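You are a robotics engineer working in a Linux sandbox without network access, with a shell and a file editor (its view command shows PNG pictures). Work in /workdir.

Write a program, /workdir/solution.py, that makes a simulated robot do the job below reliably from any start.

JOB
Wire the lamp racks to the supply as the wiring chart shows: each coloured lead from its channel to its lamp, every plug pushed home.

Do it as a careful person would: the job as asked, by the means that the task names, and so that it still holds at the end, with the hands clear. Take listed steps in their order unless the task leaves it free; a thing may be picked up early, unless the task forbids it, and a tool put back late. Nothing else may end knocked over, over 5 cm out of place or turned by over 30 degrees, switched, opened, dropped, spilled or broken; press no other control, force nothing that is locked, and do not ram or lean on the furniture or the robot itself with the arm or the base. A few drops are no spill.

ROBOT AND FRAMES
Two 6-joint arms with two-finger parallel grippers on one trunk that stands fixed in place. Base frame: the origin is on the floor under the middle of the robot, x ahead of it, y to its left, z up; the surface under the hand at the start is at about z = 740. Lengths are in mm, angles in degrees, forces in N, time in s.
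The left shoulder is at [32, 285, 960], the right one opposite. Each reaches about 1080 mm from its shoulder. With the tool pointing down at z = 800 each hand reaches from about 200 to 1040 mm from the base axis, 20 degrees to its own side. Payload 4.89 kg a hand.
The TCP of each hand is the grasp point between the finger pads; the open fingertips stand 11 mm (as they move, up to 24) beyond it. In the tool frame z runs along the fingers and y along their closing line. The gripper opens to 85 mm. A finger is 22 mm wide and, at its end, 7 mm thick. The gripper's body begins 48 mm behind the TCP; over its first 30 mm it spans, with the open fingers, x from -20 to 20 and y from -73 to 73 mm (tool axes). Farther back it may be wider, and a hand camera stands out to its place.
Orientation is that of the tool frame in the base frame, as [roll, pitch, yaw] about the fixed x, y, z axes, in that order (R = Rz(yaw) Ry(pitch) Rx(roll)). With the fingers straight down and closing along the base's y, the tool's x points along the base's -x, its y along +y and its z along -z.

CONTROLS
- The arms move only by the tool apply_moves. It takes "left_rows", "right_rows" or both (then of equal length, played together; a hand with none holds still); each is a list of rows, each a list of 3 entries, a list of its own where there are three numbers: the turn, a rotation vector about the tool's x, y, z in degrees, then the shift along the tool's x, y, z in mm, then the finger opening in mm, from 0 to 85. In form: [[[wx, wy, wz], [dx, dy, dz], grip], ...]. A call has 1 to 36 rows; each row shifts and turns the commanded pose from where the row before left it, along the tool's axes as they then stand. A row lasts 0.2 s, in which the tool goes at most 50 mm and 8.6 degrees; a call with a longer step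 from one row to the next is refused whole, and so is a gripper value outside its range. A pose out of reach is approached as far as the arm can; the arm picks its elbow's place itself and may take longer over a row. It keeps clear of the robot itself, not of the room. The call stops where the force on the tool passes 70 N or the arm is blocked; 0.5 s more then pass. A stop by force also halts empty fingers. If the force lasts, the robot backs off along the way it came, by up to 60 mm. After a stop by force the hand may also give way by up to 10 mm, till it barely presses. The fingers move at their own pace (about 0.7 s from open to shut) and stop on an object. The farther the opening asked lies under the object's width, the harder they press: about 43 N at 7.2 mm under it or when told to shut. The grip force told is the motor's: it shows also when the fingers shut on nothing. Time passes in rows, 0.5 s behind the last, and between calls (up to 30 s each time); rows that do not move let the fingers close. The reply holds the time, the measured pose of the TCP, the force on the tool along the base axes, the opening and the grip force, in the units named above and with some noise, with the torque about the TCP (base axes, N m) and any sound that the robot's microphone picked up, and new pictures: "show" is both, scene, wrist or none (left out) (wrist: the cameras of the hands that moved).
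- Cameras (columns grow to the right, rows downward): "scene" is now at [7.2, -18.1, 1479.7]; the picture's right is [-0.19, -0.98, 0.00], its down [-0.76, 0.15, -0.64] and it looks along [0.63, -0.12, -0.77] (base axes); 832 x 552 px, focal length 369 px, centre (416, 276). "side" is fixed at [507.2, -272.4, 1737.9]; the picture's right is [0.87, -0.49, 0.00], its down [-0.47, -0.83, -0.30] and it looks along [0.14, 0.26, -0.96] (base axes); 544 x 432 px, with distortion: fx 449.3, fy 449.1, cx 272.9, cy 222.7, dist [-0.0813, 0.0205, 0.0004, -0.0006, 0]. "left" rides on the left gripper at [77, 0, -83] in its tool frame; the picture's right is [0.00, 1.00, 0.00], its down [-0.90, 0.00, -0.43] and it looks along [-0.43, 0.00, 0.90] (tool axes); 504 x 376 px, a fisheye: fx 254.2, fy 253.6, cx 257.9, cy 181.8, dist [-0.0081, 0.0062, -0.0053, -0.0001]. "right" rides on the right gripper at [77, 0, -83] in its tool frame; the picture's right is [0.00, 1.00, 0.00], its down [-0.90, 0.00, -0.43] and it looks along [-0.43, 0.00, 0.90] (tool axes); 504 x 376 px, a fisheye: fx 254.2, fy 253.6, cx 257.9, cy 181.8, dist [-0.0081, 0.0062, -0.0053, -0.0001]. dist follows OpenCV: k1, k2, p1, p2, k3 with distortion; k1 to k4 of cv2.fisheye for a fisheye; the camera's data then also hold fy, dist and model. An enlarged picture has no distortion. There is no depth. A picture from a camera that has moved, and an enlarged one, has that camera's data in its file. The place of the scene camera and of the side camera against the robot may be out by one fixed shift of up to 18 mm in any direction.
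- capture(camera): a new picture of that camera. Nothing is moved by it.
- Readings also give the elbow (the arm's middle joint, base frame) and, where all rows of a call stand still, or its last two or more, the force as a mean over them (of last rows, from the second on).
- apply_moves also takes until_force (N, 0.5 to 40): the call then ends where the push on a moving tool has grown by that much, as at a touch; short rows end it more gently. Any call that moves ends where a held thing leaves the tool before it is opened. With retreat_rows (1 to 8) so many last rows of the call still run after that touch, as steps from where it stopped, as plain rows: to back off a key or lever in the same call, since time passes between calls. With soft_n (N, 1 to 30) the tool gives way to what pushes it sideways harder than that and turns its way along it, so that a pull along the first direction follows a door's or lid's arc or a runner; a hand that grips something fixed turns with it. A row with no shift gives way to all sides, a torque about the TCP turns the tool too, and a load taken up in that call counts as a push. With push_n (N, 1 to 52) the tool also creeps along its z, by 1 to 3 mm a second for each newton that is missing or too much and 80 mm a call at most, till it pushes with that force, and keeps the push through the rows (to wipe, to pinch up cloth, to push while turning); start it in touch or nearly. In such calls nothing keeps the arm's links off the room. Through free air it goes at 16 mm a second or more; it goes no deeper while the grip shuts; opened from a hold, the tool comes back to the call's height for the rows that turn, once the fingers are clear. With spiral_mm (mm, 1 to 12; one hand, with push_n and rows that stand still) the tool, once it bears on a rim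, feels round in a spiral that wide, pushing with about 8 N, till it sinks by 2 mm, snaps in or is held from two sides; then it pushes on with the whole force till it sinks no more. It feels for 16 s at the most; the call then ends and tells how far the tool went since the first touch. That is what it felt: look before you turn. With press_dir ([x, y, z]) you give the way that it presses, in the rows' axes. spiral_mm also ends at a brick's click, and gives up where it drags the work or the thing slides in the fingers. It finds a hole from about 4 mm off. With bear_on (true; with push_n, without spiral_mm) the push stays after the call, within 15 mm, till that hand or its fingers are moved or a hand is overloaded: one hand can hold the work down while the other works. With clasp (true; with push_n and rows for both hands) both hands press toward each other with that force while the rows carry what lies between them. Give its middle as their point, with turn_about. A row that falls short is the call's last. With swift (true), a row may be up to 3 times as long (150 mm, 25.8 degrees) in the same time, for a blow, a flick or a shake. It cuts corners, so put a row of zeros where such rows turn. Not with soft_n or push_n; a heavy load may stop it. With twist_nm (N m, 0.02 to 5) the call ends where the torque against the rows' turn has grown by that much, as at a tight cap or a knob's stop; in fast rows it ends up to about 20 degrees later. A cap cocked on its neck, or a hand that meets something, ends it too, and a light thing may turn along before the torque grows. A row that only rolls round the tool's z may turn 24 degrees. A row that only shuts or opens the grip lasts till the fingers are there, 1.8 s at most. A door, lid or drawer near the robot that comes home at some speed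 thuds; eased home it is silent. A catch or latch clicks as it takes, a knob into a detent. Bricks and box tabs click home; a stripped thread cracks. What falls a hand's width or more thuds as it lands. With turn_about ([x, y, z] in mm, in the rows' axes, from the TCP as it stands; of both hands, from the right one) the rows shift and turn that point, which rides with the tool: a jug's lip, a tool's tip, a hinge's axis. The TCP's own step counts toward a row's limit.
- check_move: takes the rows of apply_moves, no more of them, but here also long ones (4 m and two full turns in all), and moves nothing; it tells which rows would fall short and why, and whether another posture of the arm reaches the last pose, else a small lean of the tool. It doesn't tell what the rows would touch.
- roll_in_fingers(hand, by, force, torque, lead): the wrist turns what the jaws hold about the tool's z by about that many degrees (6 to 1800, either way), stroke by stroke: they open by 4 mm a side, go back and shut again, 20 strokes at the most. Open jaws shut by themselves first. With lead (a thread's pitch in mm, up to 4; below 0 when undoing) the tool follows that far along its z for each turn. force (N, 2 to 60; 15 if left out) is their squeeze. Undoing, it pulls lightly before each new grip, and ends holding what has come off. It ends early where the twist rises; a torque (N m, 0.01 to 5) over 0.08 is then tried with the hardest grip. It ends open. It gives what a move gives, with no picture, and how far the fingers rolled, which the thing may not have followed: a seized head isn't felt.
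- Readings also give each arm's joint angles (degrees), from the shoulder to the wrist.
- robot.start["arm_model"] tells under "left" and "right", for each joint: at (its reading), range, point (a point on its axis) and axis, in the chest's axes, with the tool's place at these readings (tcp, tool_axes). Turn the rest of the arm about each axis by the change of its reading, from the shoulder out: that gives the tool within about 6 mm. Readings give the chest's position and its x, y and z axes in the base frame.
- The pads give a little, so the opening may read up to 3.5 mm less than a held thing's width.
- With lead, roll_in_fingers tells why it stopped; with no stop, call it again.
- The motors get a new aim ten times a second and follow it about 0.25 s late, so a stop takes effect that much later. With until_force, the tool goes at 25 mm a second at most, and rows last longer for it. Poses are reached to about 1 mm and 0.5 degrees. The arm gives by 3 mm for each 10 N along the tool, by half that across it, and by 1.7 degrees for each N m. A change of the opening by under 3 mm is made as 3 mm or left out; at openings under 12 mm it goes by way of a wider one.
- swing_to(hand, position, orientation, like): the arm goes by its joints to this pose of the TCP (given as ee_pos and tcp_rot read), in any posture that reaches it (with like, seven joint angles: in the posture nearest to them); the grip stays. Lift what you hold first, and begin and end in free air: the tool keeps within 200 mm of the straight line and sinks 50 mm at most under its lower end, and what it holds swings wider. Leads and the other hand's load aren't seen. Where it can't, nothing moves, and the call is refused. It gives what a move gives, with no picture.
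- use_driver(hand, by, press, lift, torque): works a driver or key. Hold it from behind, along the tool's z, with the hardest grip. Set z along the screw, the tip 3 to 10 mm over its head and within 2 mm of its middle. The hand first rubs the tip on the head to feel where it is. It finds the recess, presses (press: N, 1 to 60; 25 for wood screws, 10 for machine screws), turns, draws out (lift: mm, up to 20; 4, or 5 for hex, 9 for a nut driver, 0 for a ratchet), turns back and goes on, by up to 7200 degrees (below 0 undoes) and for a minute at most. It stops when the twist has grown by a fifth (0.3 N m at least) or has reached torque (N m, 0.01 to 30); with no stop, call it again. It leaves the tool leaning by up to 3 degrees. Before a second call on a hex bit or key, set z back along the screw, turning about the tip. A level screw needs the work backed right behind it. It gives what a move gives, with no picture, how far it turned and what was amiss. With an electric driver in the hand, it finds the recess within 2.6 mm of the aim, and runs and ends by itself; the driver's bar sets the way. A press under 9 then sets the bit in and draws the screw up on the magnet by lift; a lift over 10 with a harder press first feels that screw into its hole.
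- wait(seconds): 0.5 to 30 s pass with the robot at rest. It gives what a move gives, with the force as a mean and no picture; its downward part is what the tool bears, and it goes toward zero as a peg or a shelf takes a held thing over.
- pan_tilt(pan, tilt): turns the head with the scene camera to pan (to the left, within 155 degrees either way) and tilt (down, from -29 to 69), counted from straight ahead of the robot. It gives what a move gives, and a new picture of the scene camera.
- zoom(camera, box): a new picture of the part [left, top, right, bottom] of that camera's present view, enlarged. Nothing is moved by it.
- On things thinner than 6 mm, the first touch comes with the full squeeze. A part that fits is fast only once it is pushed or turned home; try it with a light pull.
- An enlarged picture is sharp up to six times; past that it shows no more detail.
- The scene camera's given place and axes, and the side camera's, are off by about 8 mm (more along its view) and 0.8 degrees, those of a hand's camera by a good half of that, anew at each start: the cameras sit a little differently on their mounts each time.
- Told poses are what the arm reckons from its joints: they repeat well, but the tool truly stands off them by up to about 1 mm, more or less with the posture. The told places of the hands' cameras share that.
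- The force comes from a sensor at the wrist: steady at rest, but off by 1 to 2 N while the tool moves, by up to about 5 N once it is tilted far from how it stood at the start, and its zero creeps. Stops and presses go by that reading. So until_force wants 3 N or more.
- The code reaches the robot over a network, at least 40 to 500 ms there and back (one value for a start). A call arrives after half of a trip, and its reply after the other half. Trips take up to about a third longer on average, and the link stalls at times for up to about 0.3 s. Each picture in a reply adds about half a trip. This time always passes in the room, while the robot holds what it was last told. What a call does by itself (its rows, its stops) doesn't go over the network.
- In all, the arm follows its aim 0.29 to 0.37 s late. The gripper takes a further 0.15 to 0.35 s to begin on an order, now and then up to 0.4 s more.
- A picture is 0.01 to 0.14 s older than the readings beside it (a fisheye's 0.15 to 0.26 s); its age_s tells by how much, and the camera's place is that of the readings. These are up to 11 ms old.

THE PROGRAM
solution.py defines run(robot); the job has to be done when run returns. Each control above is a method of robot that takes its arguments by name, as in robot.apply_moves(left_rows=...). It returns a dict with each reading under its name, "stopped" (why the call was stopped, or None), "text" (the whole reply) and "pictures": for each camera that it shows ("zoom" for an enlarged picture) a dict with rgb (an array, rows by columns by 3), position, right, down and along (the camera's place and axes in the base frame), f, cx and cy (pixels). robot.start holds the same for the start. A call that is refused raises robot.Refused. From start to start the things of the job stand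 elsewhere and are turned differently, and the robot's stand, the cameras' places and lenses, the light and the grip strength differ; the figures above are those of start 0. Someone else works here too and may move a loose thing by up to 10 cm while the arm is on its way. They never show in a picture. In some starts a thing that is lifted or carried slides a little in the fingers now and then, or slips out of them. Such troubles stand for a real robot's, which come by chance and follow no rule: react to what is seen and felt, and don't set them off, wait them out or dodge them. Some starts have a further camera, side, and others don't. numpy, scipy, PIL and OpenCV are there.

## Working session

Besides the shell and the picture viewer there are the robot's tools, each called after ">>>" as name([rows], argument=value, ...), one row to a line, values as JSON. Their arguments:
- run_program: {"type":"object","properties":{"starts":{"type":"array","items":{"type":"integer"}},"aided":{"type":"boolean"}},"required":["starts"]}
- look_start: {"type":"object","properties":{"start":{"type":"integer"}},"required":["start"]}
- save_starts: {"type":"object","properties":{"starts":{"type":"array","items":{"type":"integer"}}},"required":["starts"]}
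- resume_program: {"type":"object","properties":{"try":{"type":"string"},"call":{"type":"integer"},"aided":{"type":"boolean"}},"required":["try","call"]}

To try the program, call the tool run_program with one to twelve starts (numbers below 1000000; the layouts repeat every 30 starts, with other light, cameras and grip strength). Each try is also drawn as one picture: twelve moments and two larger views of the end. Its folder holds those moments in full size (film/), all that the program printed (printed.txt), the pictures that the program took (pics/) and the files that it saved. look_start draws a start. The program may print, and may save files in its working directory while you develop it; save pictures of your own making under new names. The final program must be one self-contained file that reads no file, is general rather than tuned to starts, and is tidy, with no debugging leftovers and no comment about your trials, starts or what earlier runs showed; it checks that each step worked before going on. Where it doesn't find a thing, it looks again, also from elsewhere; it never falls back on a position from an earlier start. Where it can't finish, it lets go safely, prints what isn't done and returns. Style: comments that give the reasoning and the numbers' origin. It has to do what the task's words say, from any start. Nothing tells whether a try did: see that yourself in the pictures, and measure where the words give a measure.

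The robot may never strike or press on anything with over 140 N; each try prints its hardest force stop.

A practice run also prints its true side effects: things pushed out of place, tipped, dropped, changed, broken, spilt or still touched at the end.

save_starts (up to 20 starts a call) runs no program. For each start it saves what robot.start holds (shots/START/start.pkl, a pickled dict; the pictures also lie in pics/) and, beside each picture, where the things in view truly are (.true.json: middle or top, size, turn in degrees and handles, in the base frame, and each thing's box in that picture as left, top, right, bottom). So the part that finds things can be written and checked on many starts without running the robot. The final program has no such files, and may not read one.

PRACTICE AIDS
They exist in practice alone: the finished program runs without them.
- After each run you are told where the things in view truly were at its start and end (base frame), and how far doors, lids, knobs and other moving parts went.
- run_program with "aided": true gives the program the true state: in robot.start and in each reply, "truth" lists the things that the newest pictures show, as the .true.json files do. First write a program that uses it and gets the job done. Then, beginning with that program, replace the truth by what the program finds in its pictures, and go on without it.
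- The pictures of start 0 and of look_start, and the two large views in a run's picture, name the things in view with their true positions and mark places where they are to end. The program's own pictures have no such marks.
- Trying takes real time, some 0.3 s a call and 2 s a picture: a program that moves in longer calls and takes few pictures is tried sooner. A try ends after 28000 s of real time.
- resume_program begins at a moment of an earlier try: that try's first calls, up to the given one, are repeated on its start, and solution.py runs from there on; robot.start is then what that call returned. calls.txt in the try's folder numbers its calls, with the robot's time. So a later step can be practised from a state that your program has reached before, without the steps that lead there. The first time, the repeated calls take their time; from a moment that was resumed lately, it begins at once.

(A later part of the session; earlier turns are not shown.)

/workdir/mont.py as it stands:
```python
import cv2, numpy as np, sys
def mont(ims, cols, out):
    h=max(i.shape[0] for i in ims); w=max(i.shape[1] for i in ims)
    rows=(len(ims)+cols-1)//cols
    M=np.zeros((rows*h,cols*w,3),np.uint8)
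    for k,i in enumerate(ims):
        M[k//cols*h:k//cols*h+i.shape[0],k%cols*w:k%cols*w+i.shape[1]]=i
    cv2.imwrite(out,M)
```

View /workdir/v/a.png

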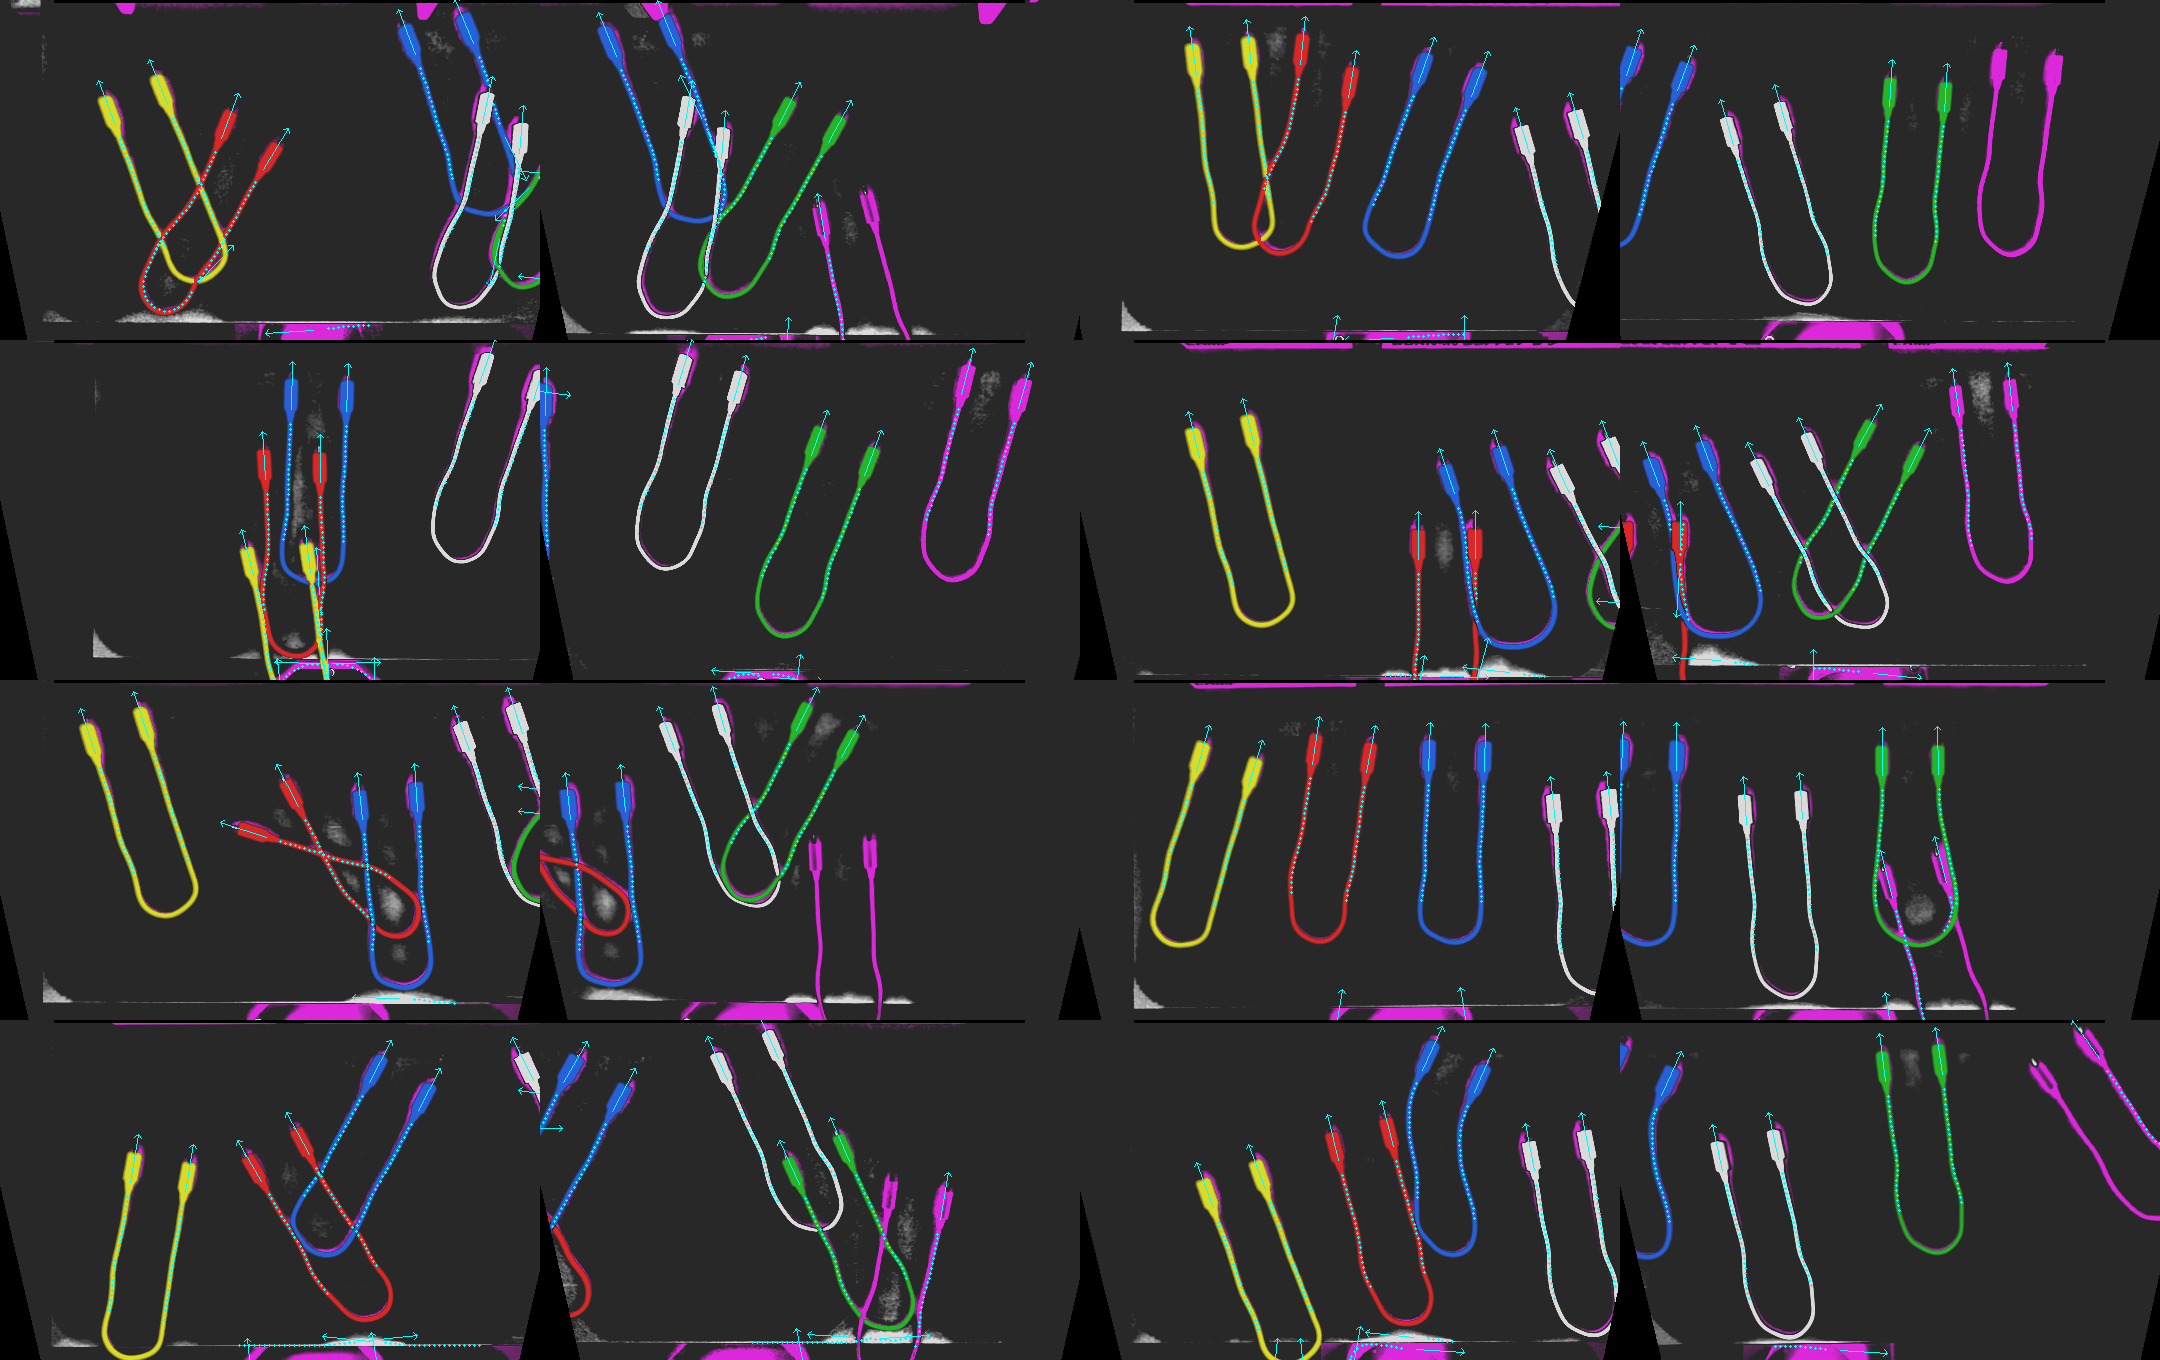

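```bash
cd /workdir && ls -la . src v
```

```text
.:
total 88
drwxr-xr-x  8 agent agent 4096 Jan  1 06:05 .
drwxr-xr-x 22 root  root  4096 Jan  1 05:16 ..
-rw-r--r--  1 agent agent 3077 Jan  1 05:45 ba0.py
-rw-r--r--  1 agent agent 3139 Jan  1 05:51 base.py
-rw-r--r--  1 agent agent  196 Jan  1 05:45 cal_left.pkl
-rw-r--r--  1 agent agent  196 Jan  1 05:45 cal_right.pkl
-rw-r--r--  1 agent agent 1046 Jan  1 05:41 geo.py
-rw-r--r--  1 agent agent 1199 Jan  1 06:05 glyphs.txt
-rw-r--r--  1 agent agent  325 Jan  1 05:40 mont.py
drwxr-xr-x  2 agent agent 4096 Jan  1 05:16 pics
drwxr-xr-x 17 agent agent 4096 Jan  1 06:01 runs
drwxr-xr-x 32 agent agent 4096 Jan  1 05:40 shots
-rw-r--r--  1 agent agent 6479 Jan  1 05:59 solution.py
drwxr-xr-x  2 agent agent 4096 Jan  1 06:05 src
drwxr-xr-x  3 agent agent 4096 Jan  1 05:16 start0
-rw-r--r--  1 agent agent 1393 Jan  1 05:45 t1.py
-rw-r--r--  1 agent agent 1581 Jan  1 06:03 t2.py
-rw-r--r--  1 agent agent 1072 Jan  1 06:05 t3.py
-rw-r--r--  1 agent agent 2082 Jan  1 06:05 t4.py
drwxr-xr-x  2 agent agent 4096 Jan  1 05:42 v

src:
total 40
drwxr-xr-x 2 agent agent  4096 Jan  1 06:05 .
drwxr-xr-x 8 agent agent  4096 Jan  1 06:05 ..
-rw-r--r-- 1 agent agent  5401 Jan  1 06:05 a_head.py
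-rw-r--r-- 1 agent agent  9294 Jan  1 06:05 b_station.py
-rw-r--r-- 1 agent agent 11103 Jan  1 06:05 c_leads.py

v:
total 24676
drwxr-xr-x 2 agent agent    4096 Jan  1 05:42 .
drwxr-xr-x 8 agent agent    4096 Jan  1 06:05 ..
-rw-r--r-- 1 agent agent  802671 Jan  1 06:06 a.png
-rw-r--r-- 1 agent agent 4534882 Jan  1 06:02 b.png
-rw-r--r-- 1 agent agent 3823654 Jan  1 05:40 sc0.png
-rw-r--r-- 1 agent agent 3984417 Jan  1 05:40 sc1.png
-rw-r--r-- 1 agent agent 4191882 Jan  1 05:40 sc2.png
-rw-r--r-- 1 agent agent 4048815 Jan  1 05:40 sc3.png
-rw-r--r-- 1 agent agent 3859357 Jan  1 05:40 sc4.png
```

```bash
cd /workdir && cat src/a_head.py src/b_station.py
```

```text
"""Wire the lamp racks to the supply as the wiring chart shows.

The head camera finds the row of sockets and reads the chart. Each hand then
calibrates its own camera on the sockets' rings. Plug after plug is picked off
the table, measured in the fingers, lined up with its hole by sight and pushed
until it snaps home. A plug that lies hemmed in is first laid in a free place.

Lengths are in mm, angles in degrees, forces in N. The "bench frame" has its
origin on the table under the middle of the supply's front: x goes into the
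front, y to the left along it, z up.
"""
import cv2
import numpy as np
from scipy.optimize import least_squares, linear_sum_assignment
from scipy.spatial.transform import Rotation

TABLE_Z = 740.0            # given with the job; every grasp feels for it anew

# The apparatus, measured in calibrated close-ups of the hand cameras.
SOCKET_Y = {"A": 305, "B": 250, "C": 195,
            "1": 110, "2": 66, "3": 22, "4": -22, "5": -66, "6": -110,
            "D": -195, "E": -250, "F": -305}
SOCKET_Z = 47.7
RING_R, HOLE_R = 9.0, 3.75
BOX_TOP = 105.0            # the supply is 92 high, the lamps reach a little higher
BOX_END = 345.0            # the racks' outer ends
TABLE_DEPTH = 330.0        # from the fronts to the table's near edge

# A plug along its axis, from the middle of its round body.
BODY_R, BODY_HALF = 6.5, 14.0
PIN_TIP = 24.0
BOOT_END, BOOT_R = -24.0, (4.15, 2.75)
COLOURS = ("red", "yellow", "blue", "green", "white", "black")

UP = np.array([0.0, 0.0, 1.0])
AHEAD = np.array([1.0, 0.0, 0.0])


# ---------------------------------------------------------------- geometry

def turn_z(angle):
    return Rotation.from_euler("z", angle, degrees=True).as_matrix()


def heading(angle):
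    return np.array([np.cos(np.radians(angle)), np.sin(np.radians(angle)), 0.0])


def wrap(angle):
    return (angle + 180.0) % 360.0 - 180.0


def unit(v):
    return v / np.linalg.norm(v, axis=-1, keepdims=True)


def tool_axes(yaw, lean):
    """Fingers down and leaning ahead by `lean`, the camera on the trailing side."""
    pitch = Rotation.from_euler("y", -lean, degrees=True).as_matrix()
    return turn_z(yaw) @ pitch @ np.diag([-1.0, 1.0, -1.0])


def tool_point(point, position, axes):
    return (np.asarray(point, float) - position) @ axes


class View:
    """A picture with its camera's place and axes (columns: right, down, along)."""

    def __init__(self, picture, position=None, axes=None):
        self.picture = picture
        self.rgb = np.ascontiguousarray(picture["rgb"])
        if position is None:
            position = picture["position"]
            axes = np.array([picture["right"], picture["down"], picture["along"]]).T
        self.position, self.axes = np.asarray(position, float), np.asarray(axes, float)
        self.focal = np.array([picture["f"], picture.get("fy", picture["f"])], float)
        self.centre = np.array([picture["cx"], picture["cy"]], float)
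        self.size = np.array(self.rgb.shape[1::-1], float)

    def seen_from(self, position, axes):
        """The same picture, described in the frame with this origin and these axes."""
        return View(self.picture, (self.position - position) @ axes, axes.T @ self.axes)

    def project(self, points):
        q = (np.asarray(points, float) - self.position) @ self.axes
        if self.picture.get("model") == "fisheye":
            # The lens' further terms move a point by under 2 px, and this
            # model only serves to choose what to enlarge.
            r = np.maximum(np.hypot(q[..., 0], q[..., 1]), 1e-9)
            scale = np.arctan2(r, q[..., 2]) / r
        else:
            scale = 1.0 / np.maximum(q[..., 2], 1e-6)
        return self.centre + self.focal * q[..., :2] * scale[..., None]

    def hit(self, pixels, axis, value):
        """Where the rays through these pixels meet the plane point[axis] = value."""
        xy = (np.asarray(pixels, float) - self.centre) / self.focal
        rays = np.concatenate([xy, np.ones_like(xy[..., :1])], -1) @ self.axes.T
        reach = (value - self.position[axis]) / rays[..., axis]
        return self.position + rays * reach[..., None]

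    def holds(self, pixels, margin=1):
        return np.all((pixels >= margin) & (pixels <= self.size - 1 - margin), axis=-1)

    def box(self, points):
        """The zoom box that takes in these points."""
        uv = self.project(points).reshape(-1, 2)
        low = np.clip(uv.min(0), 0, self.size - 40)
        high = np.clip(uv.max(0), low + 40, self.size)
        return [int(low[0]), int(low[1]), int(high[0]), int(high[1])]


def sample(image, pixels):
    """Bilinear look-up at an array of (column, row) pairs."""
    grid = np.asarray(pixels, np.float32)
    flat = grid.reshape(-1, 2)
    padded = np.zeros((-(-len(flat) // 1000) * 1000, 2), np.float32)
    padded[:len(flat)] = flat
    values = cv2.remap(image, padded.reshape(-1, 1000, 2), None, cv2.INTER_LINEAR,
                       borderMode=cv2.BORDER_REPLICATE)
    values = values.reshape((-1,) + image.shape[2:])[:len(flat)]
    return values.reshape(grid.shape[:-1] + image.shape[2:])


def grid_of(*axes):
    return np.stack(np.meshgrid(*axes, indexing="ij"), -1).astype(float)


def corners(x, y, z):
    return grid_of(np.atleast_1d(x), np.atleast_1d(y), np.atleast_1d(z)).reshape(-1, 3)


def socket_point(name):
    return np.array([0.0, SOCKET_Y[name], SOCKET_Z])


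# ------------------------------------------------------- sockets and chart

def find_rings(view):
    """Middles of the light rings that have a dark hole in their centre."""
    grey = cv2.GaussianBlur(cv2.cvtColor(view.rgb, cv2.COLOR_RGB2GRAY), (0, 0), 0.7)
    found = []
    for level in range(40, 240, 10):
        contours, tree = cv2.findContours((grey > level).astype(np.uint8),
                                          cv2.RETR_CCOMP, cv2.CHAIN_APPROX_NONE)
        for hole, links in zip(contours, [] if tree is None else tree[0]):
            if links[3] < 0 or len(hole) < 8 or not 22 < len(contours[links[3]]) < 600:
                continue
            rim = contours[links[3]]
            middle, (a, b), angle = cv2.fitEllipse(rim)
            hole_middle, (hole_a, hole_b), _ = cv2.fitEllipse(hole)
            # The hole is 0.42 of the ring across; letters fail this or are not round.
            if (not min(a, b) > 0.3 * max(a, b) or not 0.09 < hole_a * hole_b / (a * b) < 0.34
                    or np.hypot(*np.subtract(middle, hole_middle)) > 0.08 * max(a, b)):
                continue
            along = (rim[:, 0] - middle) @ turn_z(angle)[:2, :2] / [a / 2, b / 2]
            if np.abs(np.hypot(*along.T) - 1).max() * min(a, b) / 2 < 1.0:
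                found.append(middle)
    # A true ring shows at several grey levels.
    found, rings = np.reshape(found, (-1, 2)), []
    while len(found):
        same = np.hypot(*(found - found[0]).T) < 4
        if same.sum() >= 2:
            rings.append(np.median(found[same], 0))
        found = found[~same]
    return np.reshape(rings, (-1, 2))


def fit_socket_row(points):
    """Origin and yaw of the row of sockets among ring positions, or None."""
    pattern = np.array(list(SOCKET_Y.values()), float)
    best = (0, None)
    for first in points:
        for second in points:
            span = first[:2] - second[:2]
            length = np.hypot(*span)
            if span[1] < 0.7 * length or length < 200:
                continue
            # The head camera's height error scales the row by up to 5 %.
            scales = length / (pattern[:, None] - pattern + 1e-9)
            for i, j in zip(*np.nonzero(np.abs(scales - 1) < 0.06)):
                step = span / (pattern[i] - pattern[j])
                row = first[:2] + (pattern - pattern[i])[:, None] * step
                count = (np.linalg.norm(row[:, None] - points[:, :2], axis=2).min(1) < 5).sum()
                if count > best[0]:
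                    best = (count, (row.mean(0), step))
    # No shifted copy of the pattern matches more than 7 of its 12 sockets.
    if best[0] < 8:
        return None
    middle, step = best[1]
    return middle, np.degrees(np.arctan2(-step[0], step[1])), np.hypot(*step)


def name_rings(view, reach):
    """Pair the rings in a bench-frame view with sockets, the row being within `reach`."""
    pixels = find_rings(view)
    points = view.hit(pixels, 2, SOCKET_Z)
    names = list(SOCKET_Y)
    sockets = np.array([socket_point(name) for name in names])
    best, best_score = {}, 0
    for shift in (points[:, None] - sockets).reshape(-1, 3):
        if np.linalg.norm(shift) < reach:
            apart = np.linalg.norm(points[:, None] - shift - sockets, axis=2)
            pairs = {names[j]: pixels[i] for i, j in zip(*np.nonzero(apart < 6))}
            score = len(pairs) - np.linalg.norm(shift) / (2 * reach)
            if score > best_score:
                best, best_score = pairs, score
    return best


def find_hole(view, guess, reach=5.0):
    """The hole near `guess` on the front's plane, and how well it matches (0 to 1).

    Only the inner part of the ring is matched: the fingers hide the rest.
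    """
    step, radius = 0.15, 5.8
    n, m = int((reach + radius) / step), int(radius / step)
    offsets = grid_of(np.arange(-n, n + 1), np.arange(-n, n + 1)) * step
    plane = guess + np.concatenate([np.zeros_like(offsets[..., :1]), offsets], -1)
    grey = cv2.cvtColor(view.rgb, cv2.COLOR_RGB2GRAY).astype(np.float32)
    patch = sample(grey, view.project(plane))
    r = np.linalg.norm(offsets[n - m:n + m + 1, n - m:n + m + 1], axis=-1)
    ring = np.clip((r - HOLE_R) / 0.6 + 0.5, 0, 1).astype(np.float32)
    match = cv2.matchTemplate(patch, ring, cv2.TM_CCOEFF_NORMED,
                              mask=(r < radius).astype(np.float32))
    match = np.nan_to_num(match, nan=0.0, posinf=0.0, neginf=0.0)
    i, j = np.unravel_index(np.argmax(match), match.shape)
    return plane[i + m, j + m], float(match[i, j])


# The shapes of the chart's bold, narrow type, each scaled to fill 7 x 11 cells.
TYPE_SHEET = """
...#### .#####. .#####. ..####. ####### .#####. .#####. ######. .#####. ######. ####### #######
####### ####### ####### ..####. ####### ####### .#####. ####### ####### ####### ####### #######
####### ###.### ###.### ..####. ###.... ###.### .#####. ###.### ###.### ###.### ###.... ####...
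..##### ###.### ....### .#####. ######. ###.... .#####. ###.### ###.### ###.### ###.... ####...
..##### ....### ...###. .##.##. ####### ######. .##.##. ######. ###.... ###.### ######. #######
..##### ...###. ...###. .##.##. .##.### ####### .##.##. ######. ###.... ###.### ######. #######
..##### ..###.. ....### ###.##. ....### ###.### ###.### ###.### ###.### ###.### ###.... ####...
..##### .###... ###.### ####### ###.### ###.### ####### ###.### ###.### ###.### ###.... ####...
..##### .###... ###.### ####### ###.### ###.### ####### ###.### ###.### ###.### ###.... ####...
..##### ####### ######. ....##. ####### ####### ###.### ####### ####### ####### ####### ####...
..##### ####### .#####. ....##. .#####. .#####. ###.### ######. .#####. ######. ####### ####...
"""
GLYPHS = {name: TYPE_SHEET.split()[i::12] for i, name in enumerate("123456ABCDEF")}


def read_glyphs(cuts, names):
    """Name six cut-out glyphs, each name once; None if one fits badly."""
    def vector(cells):
        cells = cv2.GaussianBlur(np.float32(cells), (0, 0), 0.5).ravel()
        return unit(cells - cells.mean())

    shapes = [vector([[c == "#" for c in row] for row in GLYPHS[name]]) for name in names]
    seen = [vector(cv2.resize(np.float32(cut), (7, 11), interpolation=cv2.INTER_AREA))
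            for cut in cuts]
    likeness = np.array(seen) @ np.array(shapes).T
    rows, columns = linear_sum_assignment(-likeness)
    return [names[c] for c in columns] if likeness[rows, columns].min() > 0.6 else None


def chart_plane(y, z):
    """The chart leans back behind the supply; this is near enough to square it up."""
    return np.stack([150.0 + 0.3 * z, y, z], -1)


def chart_rows(view):
    """Cut the chart into rows of (icon's colour against the paper, digit, letter)."""
    z, y = np.meshgrid(np.arange(430, 20, -0.5), np.arange(280, -280, -0.5), indexing="ij")
    flat = sample(view.rgb, view.project(chart_plane(y, z))).astype(np.float32)
    paper = cv2.morphologyEx(cv2.blur(flat, (5, 5)), cv2.MORPH_CLOSE, np.ones((71, 71)))
    tint = flat / np.maximum(paper, 1)
    _, labels, stats, middles = cv2.connectedComponentsWithStats(np.uint8(tint.min(2) < 0.66))
    left, top, width, height, area = stats.T
    # An icon is a dumbbell nine times as long as high that fills half its box.
    icons = ((width > 200) & (width > 6 * height) & (width < 13 * height)
             & (area > 0.4 * width * height) & (area < 0.75 * width * height))
    if icons.sum() < 3:
        return []
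    start, length, thick = (np.median(a[icons]) for a in (left, width, height))
    # Digits and letters stand next to the icons and are 1.5 times as high.
    tall = (height > 1.15 * thick) & (height < 1.9 * thick) & (width < height)
    across = (middles[:, 0] - start) / length
    digits = np.nonzero(tall & (across > -0.27) & (across < -0.05))[0]
    letters = np.nonzero(tall & (across > 1.05) & (across < 1.3))[0]

    def cut(i):
        return labels[top[i]:top[i] + height[i], left[i]:left[i] + width[i]] == i

    rows = []
    for digit in digits:
        level = top[digit] + height[digit] / 2
        for letter in letters:
            other = top[letter] + height[letter] / 2
            if abs(other - level) < 0.7 * thick:
                blocks = [[start + 0.08 * length, 0.83 * level + 0.17 * other],
                          [start + 0.92 * length, 0.17 * level + 0.83 * other]]
                colour = sample(cv2.blur(tint, (7, 7)), blocks).mean(0)
                rows.append((colour, cut(digit), cut(letter)))
    return rows


# The icons' inks against the paper, in the order of COLOURS.
INKS = np.array([[0.9, 0.27, 0.25], [1.0, 0.92, 0.25], [0.27, 0.47, 0.9],
                 [0.32, 0.72, 0.4], [1.0, 1.0, 1.0], [0.22, 0.22, 0.24]])


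def read_chart(view):
    """{colour: (channel, lamp)} from a bench-frame view of the chart, or None."""
    rows = chart_rows(view)
    if len(rows) != len(COLOURS):
        return None
    tints, digits, letters = zip(*rows)
    apart = np.linalg.norm(np.array(tints)[:, None] - INKS, axis=2)
    order, colours = linear_sum_assignment(apart)
    channels, lamps = read_glyphs(digits, "123456"), read_glyphs(letters, "ABCDEF")
    if channels is None or lamps is None or apart[order, colours].max() > 0.45:
        return None
    return {COLOURS[c]: pair for c, pair in zip(colours, zip(channels, lamps))}
```

```bash
cd /workdir && cat src/c_leads.py; cat base.py; cat t4.py
```

```text
# ------------------------------------------------------------ leads and plugs

def lead_shares(tint):
    """How much of each pixel is each lead (0 to 1), from its colour against the table's.

    Against the table, red is about (1.4, 0.4, 0.4), yellow (1.6, 1.3, 0.4), blue
    (0.4, 0.7, 1.4), green (0.4, 0.95, 0.5), white 1.45 and black 0.4 all through.
    The hue, which a shadow leaves alone, tells the first four apart.
    """
    r, g, b = np.moveaxis(tint, -1, 0)
    u, v = r - (g + b) / 2, (g - b) * 0.866
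    hue = np.degrees(np.arctan2(v, u))
    chroma = np.hypot(u, v) / (np.maximum(np.maximum(r, g), b) + 0.15)
    shares = {}
    for colour, middle, half, full in (("red", 0, 27, 0.5), ("yellow", 50, 25, 0.5),
                                       ("blue", -140, 40, 0.42), ("green", 130, 40, 0.32)):
        shares[colour] = (np.clip((chroma - 0.1) / (full - 0.1), 0, 1)
                          * (np.abs(wrap(hue - middle)) < half))
    grey = np.clip((0.22 - chroma) / 0.1, 0, 1)
    light = (r + g + b) / 3
    shares["white"] = np.clip((light - 1.08) / 0.2, 0, 1) * grey
    shares["black"] = np.clip((0.78 - light) / 0.25, 0, 1) * grey
    return {colour: np.float32(share) for colour, share in shares.items()}


class TableMap:
    """A bench-frame view laid out on the level of a lying plug's axis."""

    def __init__(self, view, x_range, y_range, step, hidden=None):
        self.view, self.step = view, step
        self.origin = np.array([x_range[0], y_range[0]], float)
        self.points = grid_of(np.arange(*x_range, step), np.arange(*y_range, step),
                              [BODY_R])[:, :, 0]
        pixels = view.project(self.points)
        x, y = self.points[..., 0], self.points[..., 1]
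        self.seen = view.holds(pixels) & ((x < -3) | (np.abs(y) > BOX_END + 40))
        if hidden is not None:
            self.seen &= ~hidden(self.points)
        self.rgb = sample(view.rgb, pixels).astype(np.float32)
        self.shares = lead_shares(self.rgb / self.table_colour())
        for share in self.shares.values():
            share *= self.seen
        self.taken = np.clip(sum(self.shares.values()), 0, 1)

    def table_colour(self):
        """The bare table's colour at each cell: a median over 60 mm, which leads don't fill."""
        on_table = self.seen & (self.points[..., 0] > 30 - TABLE_DEPTH)
        usual = np.median(self.rgb[on_table if on_table.any() else slice(None)].reshape(-1, 3), 0)
        light = (self.rgb / np.maximum(usual, 1)).mean(2)
        light[~self.seen] = 1.0
        shape = light.shape[::-1]
        coarse = cv2.resize(light, None, fx=self.step / 3, fy=self.step / 3,
                            interpolation=cv2.INTER_AREA)
        coarse = cv2.medianBlur(np.uint8(np.clip(coarse * 128, 80, 160)), 21)
        return np.maximum(usual, 1) * cv2.resize(np.float32(coarse), shape)[..., None] / 128

    def at(self, layer, points):
        cells = (np.asarray(points)[..., :2] - self.origin) / self.step
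        return sample(np.asarray(layer, np.float32), cells[..., ::-1])

    def find_plugs(self, colour):
        """The lying plugs of this colour, the best match first."""
        own = self.shares[colour]
        covered = own + 0.6 * np.clip(self.taken - own, 0, 1)
        size = int(9 / self.step) | 1
        solid = cv2.blur(own, (size, size))
        plugs = []
        for _ in range(12):
            cell = np.unravel_index(np.argmax(solid), solid.shape)
            if solid[cell] < 0.55:
                break
            point = self.points[cell]
            solid[np.linalg.norm(self.points - point, axis=-1) < 10] = 0
            plug = self.match_plug(colour, own, covered, point, 0.0, (9, 3.0), (180, 12))
            plug = self.match_plug(colour, own, covered, plug.point, plug.yaw, (3, 0.75), (10, 2))
            if plug.score > 0.6:
                plugs.append(plug)
        distinct = []
        for plug in sorted(plugs, key=lambda p: -p.score):
            if all(np.linalg.norm(plug.point - other.point) > 12.5
                   and not other.covers(plug.point) for other in distinct):
                distinct.append(plug)
        return distinct

    def match_plug(self, colour, own, covered, point, yaw, shifts, turns):
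        """Search around a guess for the outline: body and tail filled, bare round about."""
        spread = np.arange(-shifts[0], shifts[0] + 0.01, shifts[1])
        places = point + corners(spread, spread, 0)
        yaws = yaw + np.arange(-turns[0], turns[0] + 0.01, turns[1])

        def mean_of(layer, x, y):
            outline = np.array([corners(x, y, 0) @ turn_z(a).T for a in yaws])
            return self.at(layer, places[:, None, None] + outline).mean(-1)

        score = (0.3 * mean_of(own, np.linspace(-12, 12, 7), [-5, 0, 5])
                 + 0.45 * mean_of(covered, np.linspace(-12.5, 12.5, 7), [-5.2, 5.2])
                 + 0.25 * mean_of(covered, [-17, -20, -23, -27, -31, -35], 0)
                 - 0.5 * mean_of(own, np.linspace(-12, 12, 5), [-9, 9])
                 - 0.2 * mean_of(own, [18, 21, 28], [-4.5, 0, 4.5])
                 - 0.2 * mean_of(own, [-18, -22], [-6, 6]))
        i, j = np.unravel_index(np.argmax(score), score.shape)
        return Plug(colour, places[i], wrap(yaws[j]), 0.0, float(score[i, j]))

    def trace_cord(self, plug, length):
        """Points 5 mm apart along the plug's cord, each with its heading toward the plug."""
        own = self.shares[plug.colour]
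        covered = own + 0.4 * np.clip(self.taken - own, 0, 1)
        point, yaw, path = plug.along(BOOT_END), plug.yaw, []
        bends = np.arange(-16, 17, 2.0)
        while 5 * len(path) < length:
            ways = np.array([heading(yaw + bend) for bend in bends])
            probes = point - np.array([4, 8, 12, 16])[:, None, None] * ways
            fit = self.at(covered, probes).mean(0) - 0.004 * np.abs(bends)
            if fit.max() < 0.35:
                break
            yaw += bends[np.argmax(fit)]
            point = point - 5 * heading(yaw)
            path.append((point, yaw))
        return path


class Plug:
    """A plug's pose: its body's middle, its heading and how far its pin points up."""

    def __init__(self, colour, point, yaw, pitch=0.0, score=0.0):
        self.colour, self.point = colour, np.array(point, float)
        self.yaw, self.pitch, self.score = float(yaw), float(pitch), score

    @property
    def axis(self):
        pitch = np.radians(self.pitch)
        return heading(self.yaw) * np.cos(pitch) + UP * np.sin(pitch)

    def along(self, distance):
        return self.point + np.multiply.outer(distance, self.axis)

    def covers(self, point):
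        x, y, _ = (point - self.point) @ turn_z(self.yaw)
        return abs(x) < 26 and abs(y) < 8

    def outline(self, eye):
        """Points on the edge of body and boot as seen from `eye`, and the ways outward."""
        axis, sight = self.axis, eye - self.point
        side = unit(np.cross(axis, sight))
        near = np.cross(side, axis)
        points, outward = [], []
        for sign in (-1, 1):
            for s in np.linspace(-12, 12, 9):
                points.append(self.along(s) + sign * BODY_R * side + 0.4 * near)
            for share in np.linspace(0.45, 0.9, 4):
                s = -BODY_HALF + share * (BOOT_END + BODY_HALF)
                points.append(self.along(s) + sign * np.interp(share, (0, 1), BOOT_R) * side)
            outward += [sign * side] * 13
        # Of each end's rim, one half stands against the background. The rims
        # are rounded by about half a millimetre.
        for end, angles in ((1, (-55, -40, -25, -10, 10, 25, 40, 55)), (-1, (-68, -58, 58, 68))):
            half = near if end * ((eye - self.along(end * BODY_HALF)) @ axis) < 0 else -near
            for angle in np.radians(angles):
                spoke = np.cos(angle) * half + np.sin(angle) * side
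                points.append(self.along(end * (BODY_HALF - 0.2)) + (BODY_R - 0.2) * spoke)
                outward.append(end * axis + np.sin(angle) * side * 0.5)
        return np.array(points), np.array(outward)


# The mix of red, green and blue that is high on each lead and low on whatever
# is grey behind it. It is linear, so that a blurred edge stays in its place.
CONTRAST = {"red": (1, -0.5, -0.5), "yellow": (0.5, 0.5, -1), "blue": (-1, 0, 1),
            "green": (-0.7, 1.2, -0.5), "white": (0.3, 0.3, 0.3), "black": (-0.6, -0.6, -0.6)}


def fit_plug(views, guess, doubt, reaches=(4.0, 2.5, 1.2, 0.7)):
    """Fit a plug's outline to the edges in these views.

    `doubt` is how far x, y, z, yaw and pitch may be off the guess. The result's
    score is the share of the outline that met an edge.
    """
    layers = [cv2.GaussianBlur(view.rgb.astype(np.float32) @ np.float32(CONTRAST[guess.colour]),
                               (0, 0), 1.0) for view in views]
    start = np.r_[guess.point, guess.yaw, guess.pitch]
    pose = start

    def plug_at(p):
        return Plug(guess.colour, p[:3], p[3], p[4])

    for reach in reaches:
        edges = []
        for view, layer in zip(views, layers):
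            points, outward = plug_at(pose).outline(view.position)
            pixels = view.project(points)
            normals = unit(view.project(points + 0.1 * outward) - pixels)
            scale = view.focal[0] / ((pose[:3] - view.position) @ view.axes[:, 2])
            offsets = np.arange(-reach, reach + 0.01, 0.05)
            lines = pixels[:, None] + normals[:, None] * offsets[:, None] * scale
            half = normals[:, None] * max(1.2, 0.15 * scale)
            drop = sample(layer, lines - half) - sample(layer, lines + half)
            best = np.argmax(drop * (1 - 0.5 * (offsets / reach) ** 2), axis=1)
            strength = drop[np.arange(len(best)), best]
            # Under 4 grey levels a step is only the camera's grain.
            weight = np.clip((strength - 4) / 8, 0, 1) * view.holds(pixels, 3)
            edges.append((view, lines[np.arange(len(best)), best], normals / scale, weight))

        def misses(p):
            return [((view.project(plug_at(p).outline(view.position)[0]) - found) * normals).sum(1)
                    for view, found, normals, _ in edges]

        weights = np.concatenate([edge[3] for edge in edges])
        trust = weights
        for _ in range(4):
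            miss = np.concatenate(misses(pose))
            slopes = np.array([np.concatenate(misses(pose + 0.05 * e)) - miss
                               for e in np.eye(5)]).T / 0.05
            # An edge counts as good to 0.3 mm; those far off the rest belong to other things.
            system = np.vstack([slopes * trust[:, None] / 0.3, np.diag(1 / np.array(doubt))])
            wanted = np.r_[-miss * trust / 0.3, (start - pose) / doubt]
            change = np.linalg.lstsq(system, wanted, rcond=None)[0]
            pose, miss = pose + change, miss + slopes @ change
            trust = weights / np.sqrt(1 + (miss / (0.2 * reach)) ** 4)
    plug = plug_at(pose)
    plug.score = float(np.mean((np.abs(miss) < 0.4) & (weights > 0.3)))
    return plug


import numpy as np, cv2, pickle, json
from scipy.spatial.transform import Rotation as Rot
def project(p,P):
    P=np.asarray(P,float); d=P-np.asarray(p['position'])
    x=d@np.asarray(p['right']); y=d@np.asarray(p['down']); z=d@np.asarray(p['along'])
    f=p['f']; fy=p.get('fy',f); m=p.get('model')
    if m=='fisheye':
        r=np.hypot(x,y); th=np.arctan2(r,z); k=p['dist']
        td=th*(1+k[0]*th**2+k[1]*th**4+k[2]*th**6+k[3]*th**8); s=td/np.maximum(r,1e-9)
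        return np.stack([p['cx']+f*x*s,p['cy']+fy*y*s],-1)
    a=x/z;b=y/z
    return np.stack([p['cx']+f*a,p['cy']+fy*b],-1)
def toolR(yaw,lean):
    # lean>0: fingers point forward
    return Rot.from_euler('z',yaw,degrees=True).as_matrix()@Rot.from_euler('y',-lean,degrees=True).as_matrix()@np.diag([-1.,1,-1])
class Bot:
    def __init__(s,robot):
        s.r=robot; s.last=robot.start; s.grip={h:robot.start[h+'_opening'] for h in('left','right')}
        s.grip={h:min(85,g) for h,g in s.grip.items()}
    def pose(s,h):
        return np.array(s.last[h+'_ee_pos']),Rot.from_euler('xyz',s.last[h+'_tcp_rot'],degrees=True).as_matrix()
    def rows(s,h,p1,R1,grip=None,step=35,astep=7,hold=0):
        p0,R0=s.pose(h); p1=np.asarray(p1,float)
        if R1 is None: R1=R0
        w=Rot.from_matrix(R0.T@R1).as_rotvec(degrees=True)
        n=int(max(1,np.ceil(np.linalg.norm(p1-p0)/step),np.ceil(np.linalg.norm(w)/astep)))
        if grip is not None: s.grip[h]=grip
        out=[];R=R0
        for i in range(n):
            out.append([(w/n).tolist(),(R.T@(p1-p0)/n).tolist(),s.grip[h]])
            R=R@Rot.from_rotvec(w/n,degrees=True).as_matrix()
        return out+[[[0,0,0],[0,0,0],s.grip[h]]]*hold
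    def go(s,h,p1,R1=None,grip=None,step=35,hold=0,**kw):
        rows=s.rows(h,p1,R1,grip,step,hold=hold)
        for i in range(0,len(rows),36):
            s.last=s.r.apply_moves(**{h+'_rows':rows[i:i+36]},**kw)
            if s.last['stopped']: break
        return s.last
    def show(s,h,tag=''):
        L=s.last
        print(tag,L['time'],L[h+'_ee_pos'],L[h+'_tcp_rot'],'F',L[h+'_force'],'T',L[h+'_wrist_torque'],'op',L[h+'_opening'],L[h+'_gripper_force'],L['stopped'])
    def zoomat(s,cam,P,half,pic=None):
        pic=pic or s.r.capture(camera=cam)['pictures'][cam]
        u,v=project(pic,P)
        return s.r.zoom(camera=cam,box=[int(u-half),int(v-half*.75),int(u+half),int(v+half*.75)])['pictures']['zoom']
np.set_printoptions(precision=2,suppress=True,linewidth=160)
class Bot2(Bot):
    def __init__(s,robot):
        Bot.__init__(s,robot); s.cmd={}
        for h in('left','right'): s.sync(h)
    def meas(s,h): return Bot.pose(s,h)
    def sync(s,h): s.cmd[h]=s.meas(h)
    def pose(s,h): return s.cmd[h]
    def go(s,h,p1,R1=None,grip=None,step=35,hold=0,**kw):
        r=Bot.go(s,h,p1,R1,grip,step,hold,**kw)
        if r['stopped'] or 'push_n' in kw or 'soft_n' in kw: s.sync(h)
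        else: s.cmd[h]=(np.array(p1,float),s.cmd[h][1] if R1 is None else R1)
        return r
    def extra(s):
        return [l for l in s.last['text'].split('\n') if not l.startswith(('left_','right_','time','chest','head pan','left joints','right joints'))]
import pickle,glob,time
from mont import mont
exec(''.join(open(f'src/{n}.py').read() for n in('a_head','b_station','c_leads')))
np.set_printoptions(precision=2,suppress=True,linewidth=160)
BGR=dict(red=(0,0,255),yellow=(0,255,255),blue=(255,80,0),green=(0,200,0),white=(255,255,255),black=(255,0,255))
ims=[]
for f in sorted(glob.glob('runs/00[89]_start*/D.pkl')):
    D=pickle.load(open(f,'rb'))
    vs=[View(D[k]) for k in('half0','half1')]
    P=np.concatenate([v.hit(find_rings(v),2,TABLE_Z+SOCKET_Z) for v in vs])
    m,yaw,sc=fit_socket_row(P); cam=vs[0].position[:2]; m2=cam+(m-cam)/sc
    v=View(D['chart']).seen_from(np.r_[m,740],turn_z(yaw)); rows=chart_rows(v)
    def vec(c): c=cv2.GaussianBlur(np.float32(c),(0,0),.5).ravel(); return unit(c-c.mean())
    mg=[]
    for k,names in((1,'123456'),(2,'ACBDFE')):
        L=np.array([vec(cv2.resize(np.float32(r[k]),(7,11),interpolation=cv2.INTER_AREA)) for r in rows])@np.array([vec([[c=='#' for c in r] for r in GLYPHS[n]]) for n in names]).T
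        d=np.diag(L); M=d[:,None]+d-L-L.T+np.eye(6)*9; mg+=[d.min(),M.min()]
    o=np.array([round((m2[0]-30)/50)*50+30,round((m2[1]-30)/50)*50+30,740.])
    line=f"{f[9:-6]} {''.join(a+b for a,b in read_chart(v).values())} {np.array(mg)}"
    for h,s in(('left',1),('right',-1)):
        t=time.time()
        v=View(D[h+'over']).seen_from(o,np.eye(3)); T=TableMap(v,(-340,0),(170*s-270,170*s+270),1.0)
        im=np.zeros(T.rgb.shape,np.float32)
        for c in COLOURS: im+=T.shares[c][...,None]*BGR[c]
        im=np.uint8(np.clip(im*.7+T.seen[...,None]*40,0,255))
        for c in COLOURS:
            ps=T.find_plugs(c); line+=f' {c[:3]}'+','.join(f'{p.score:.2f}'[1:] for p in ps) if ps else ''
            for p in ps:
                q=lambda P: tuple(int(x) for x in (P[:2]-T.origin)[::-1])
                cv2.arrowedLine(im,q(p.along(-14)),q(p.along(34)),(255,255,0),1)
                for pt,_ in T.trace_cord(p,120): cv2.circle(im,q(pt),1,(255,255,0),-1)
        ims.append(im[::-1,::-1]); line+=f' t{time.time()-t:.1f}|'
    print(line)
mont(ims[:16],4,'v/a.png')
```

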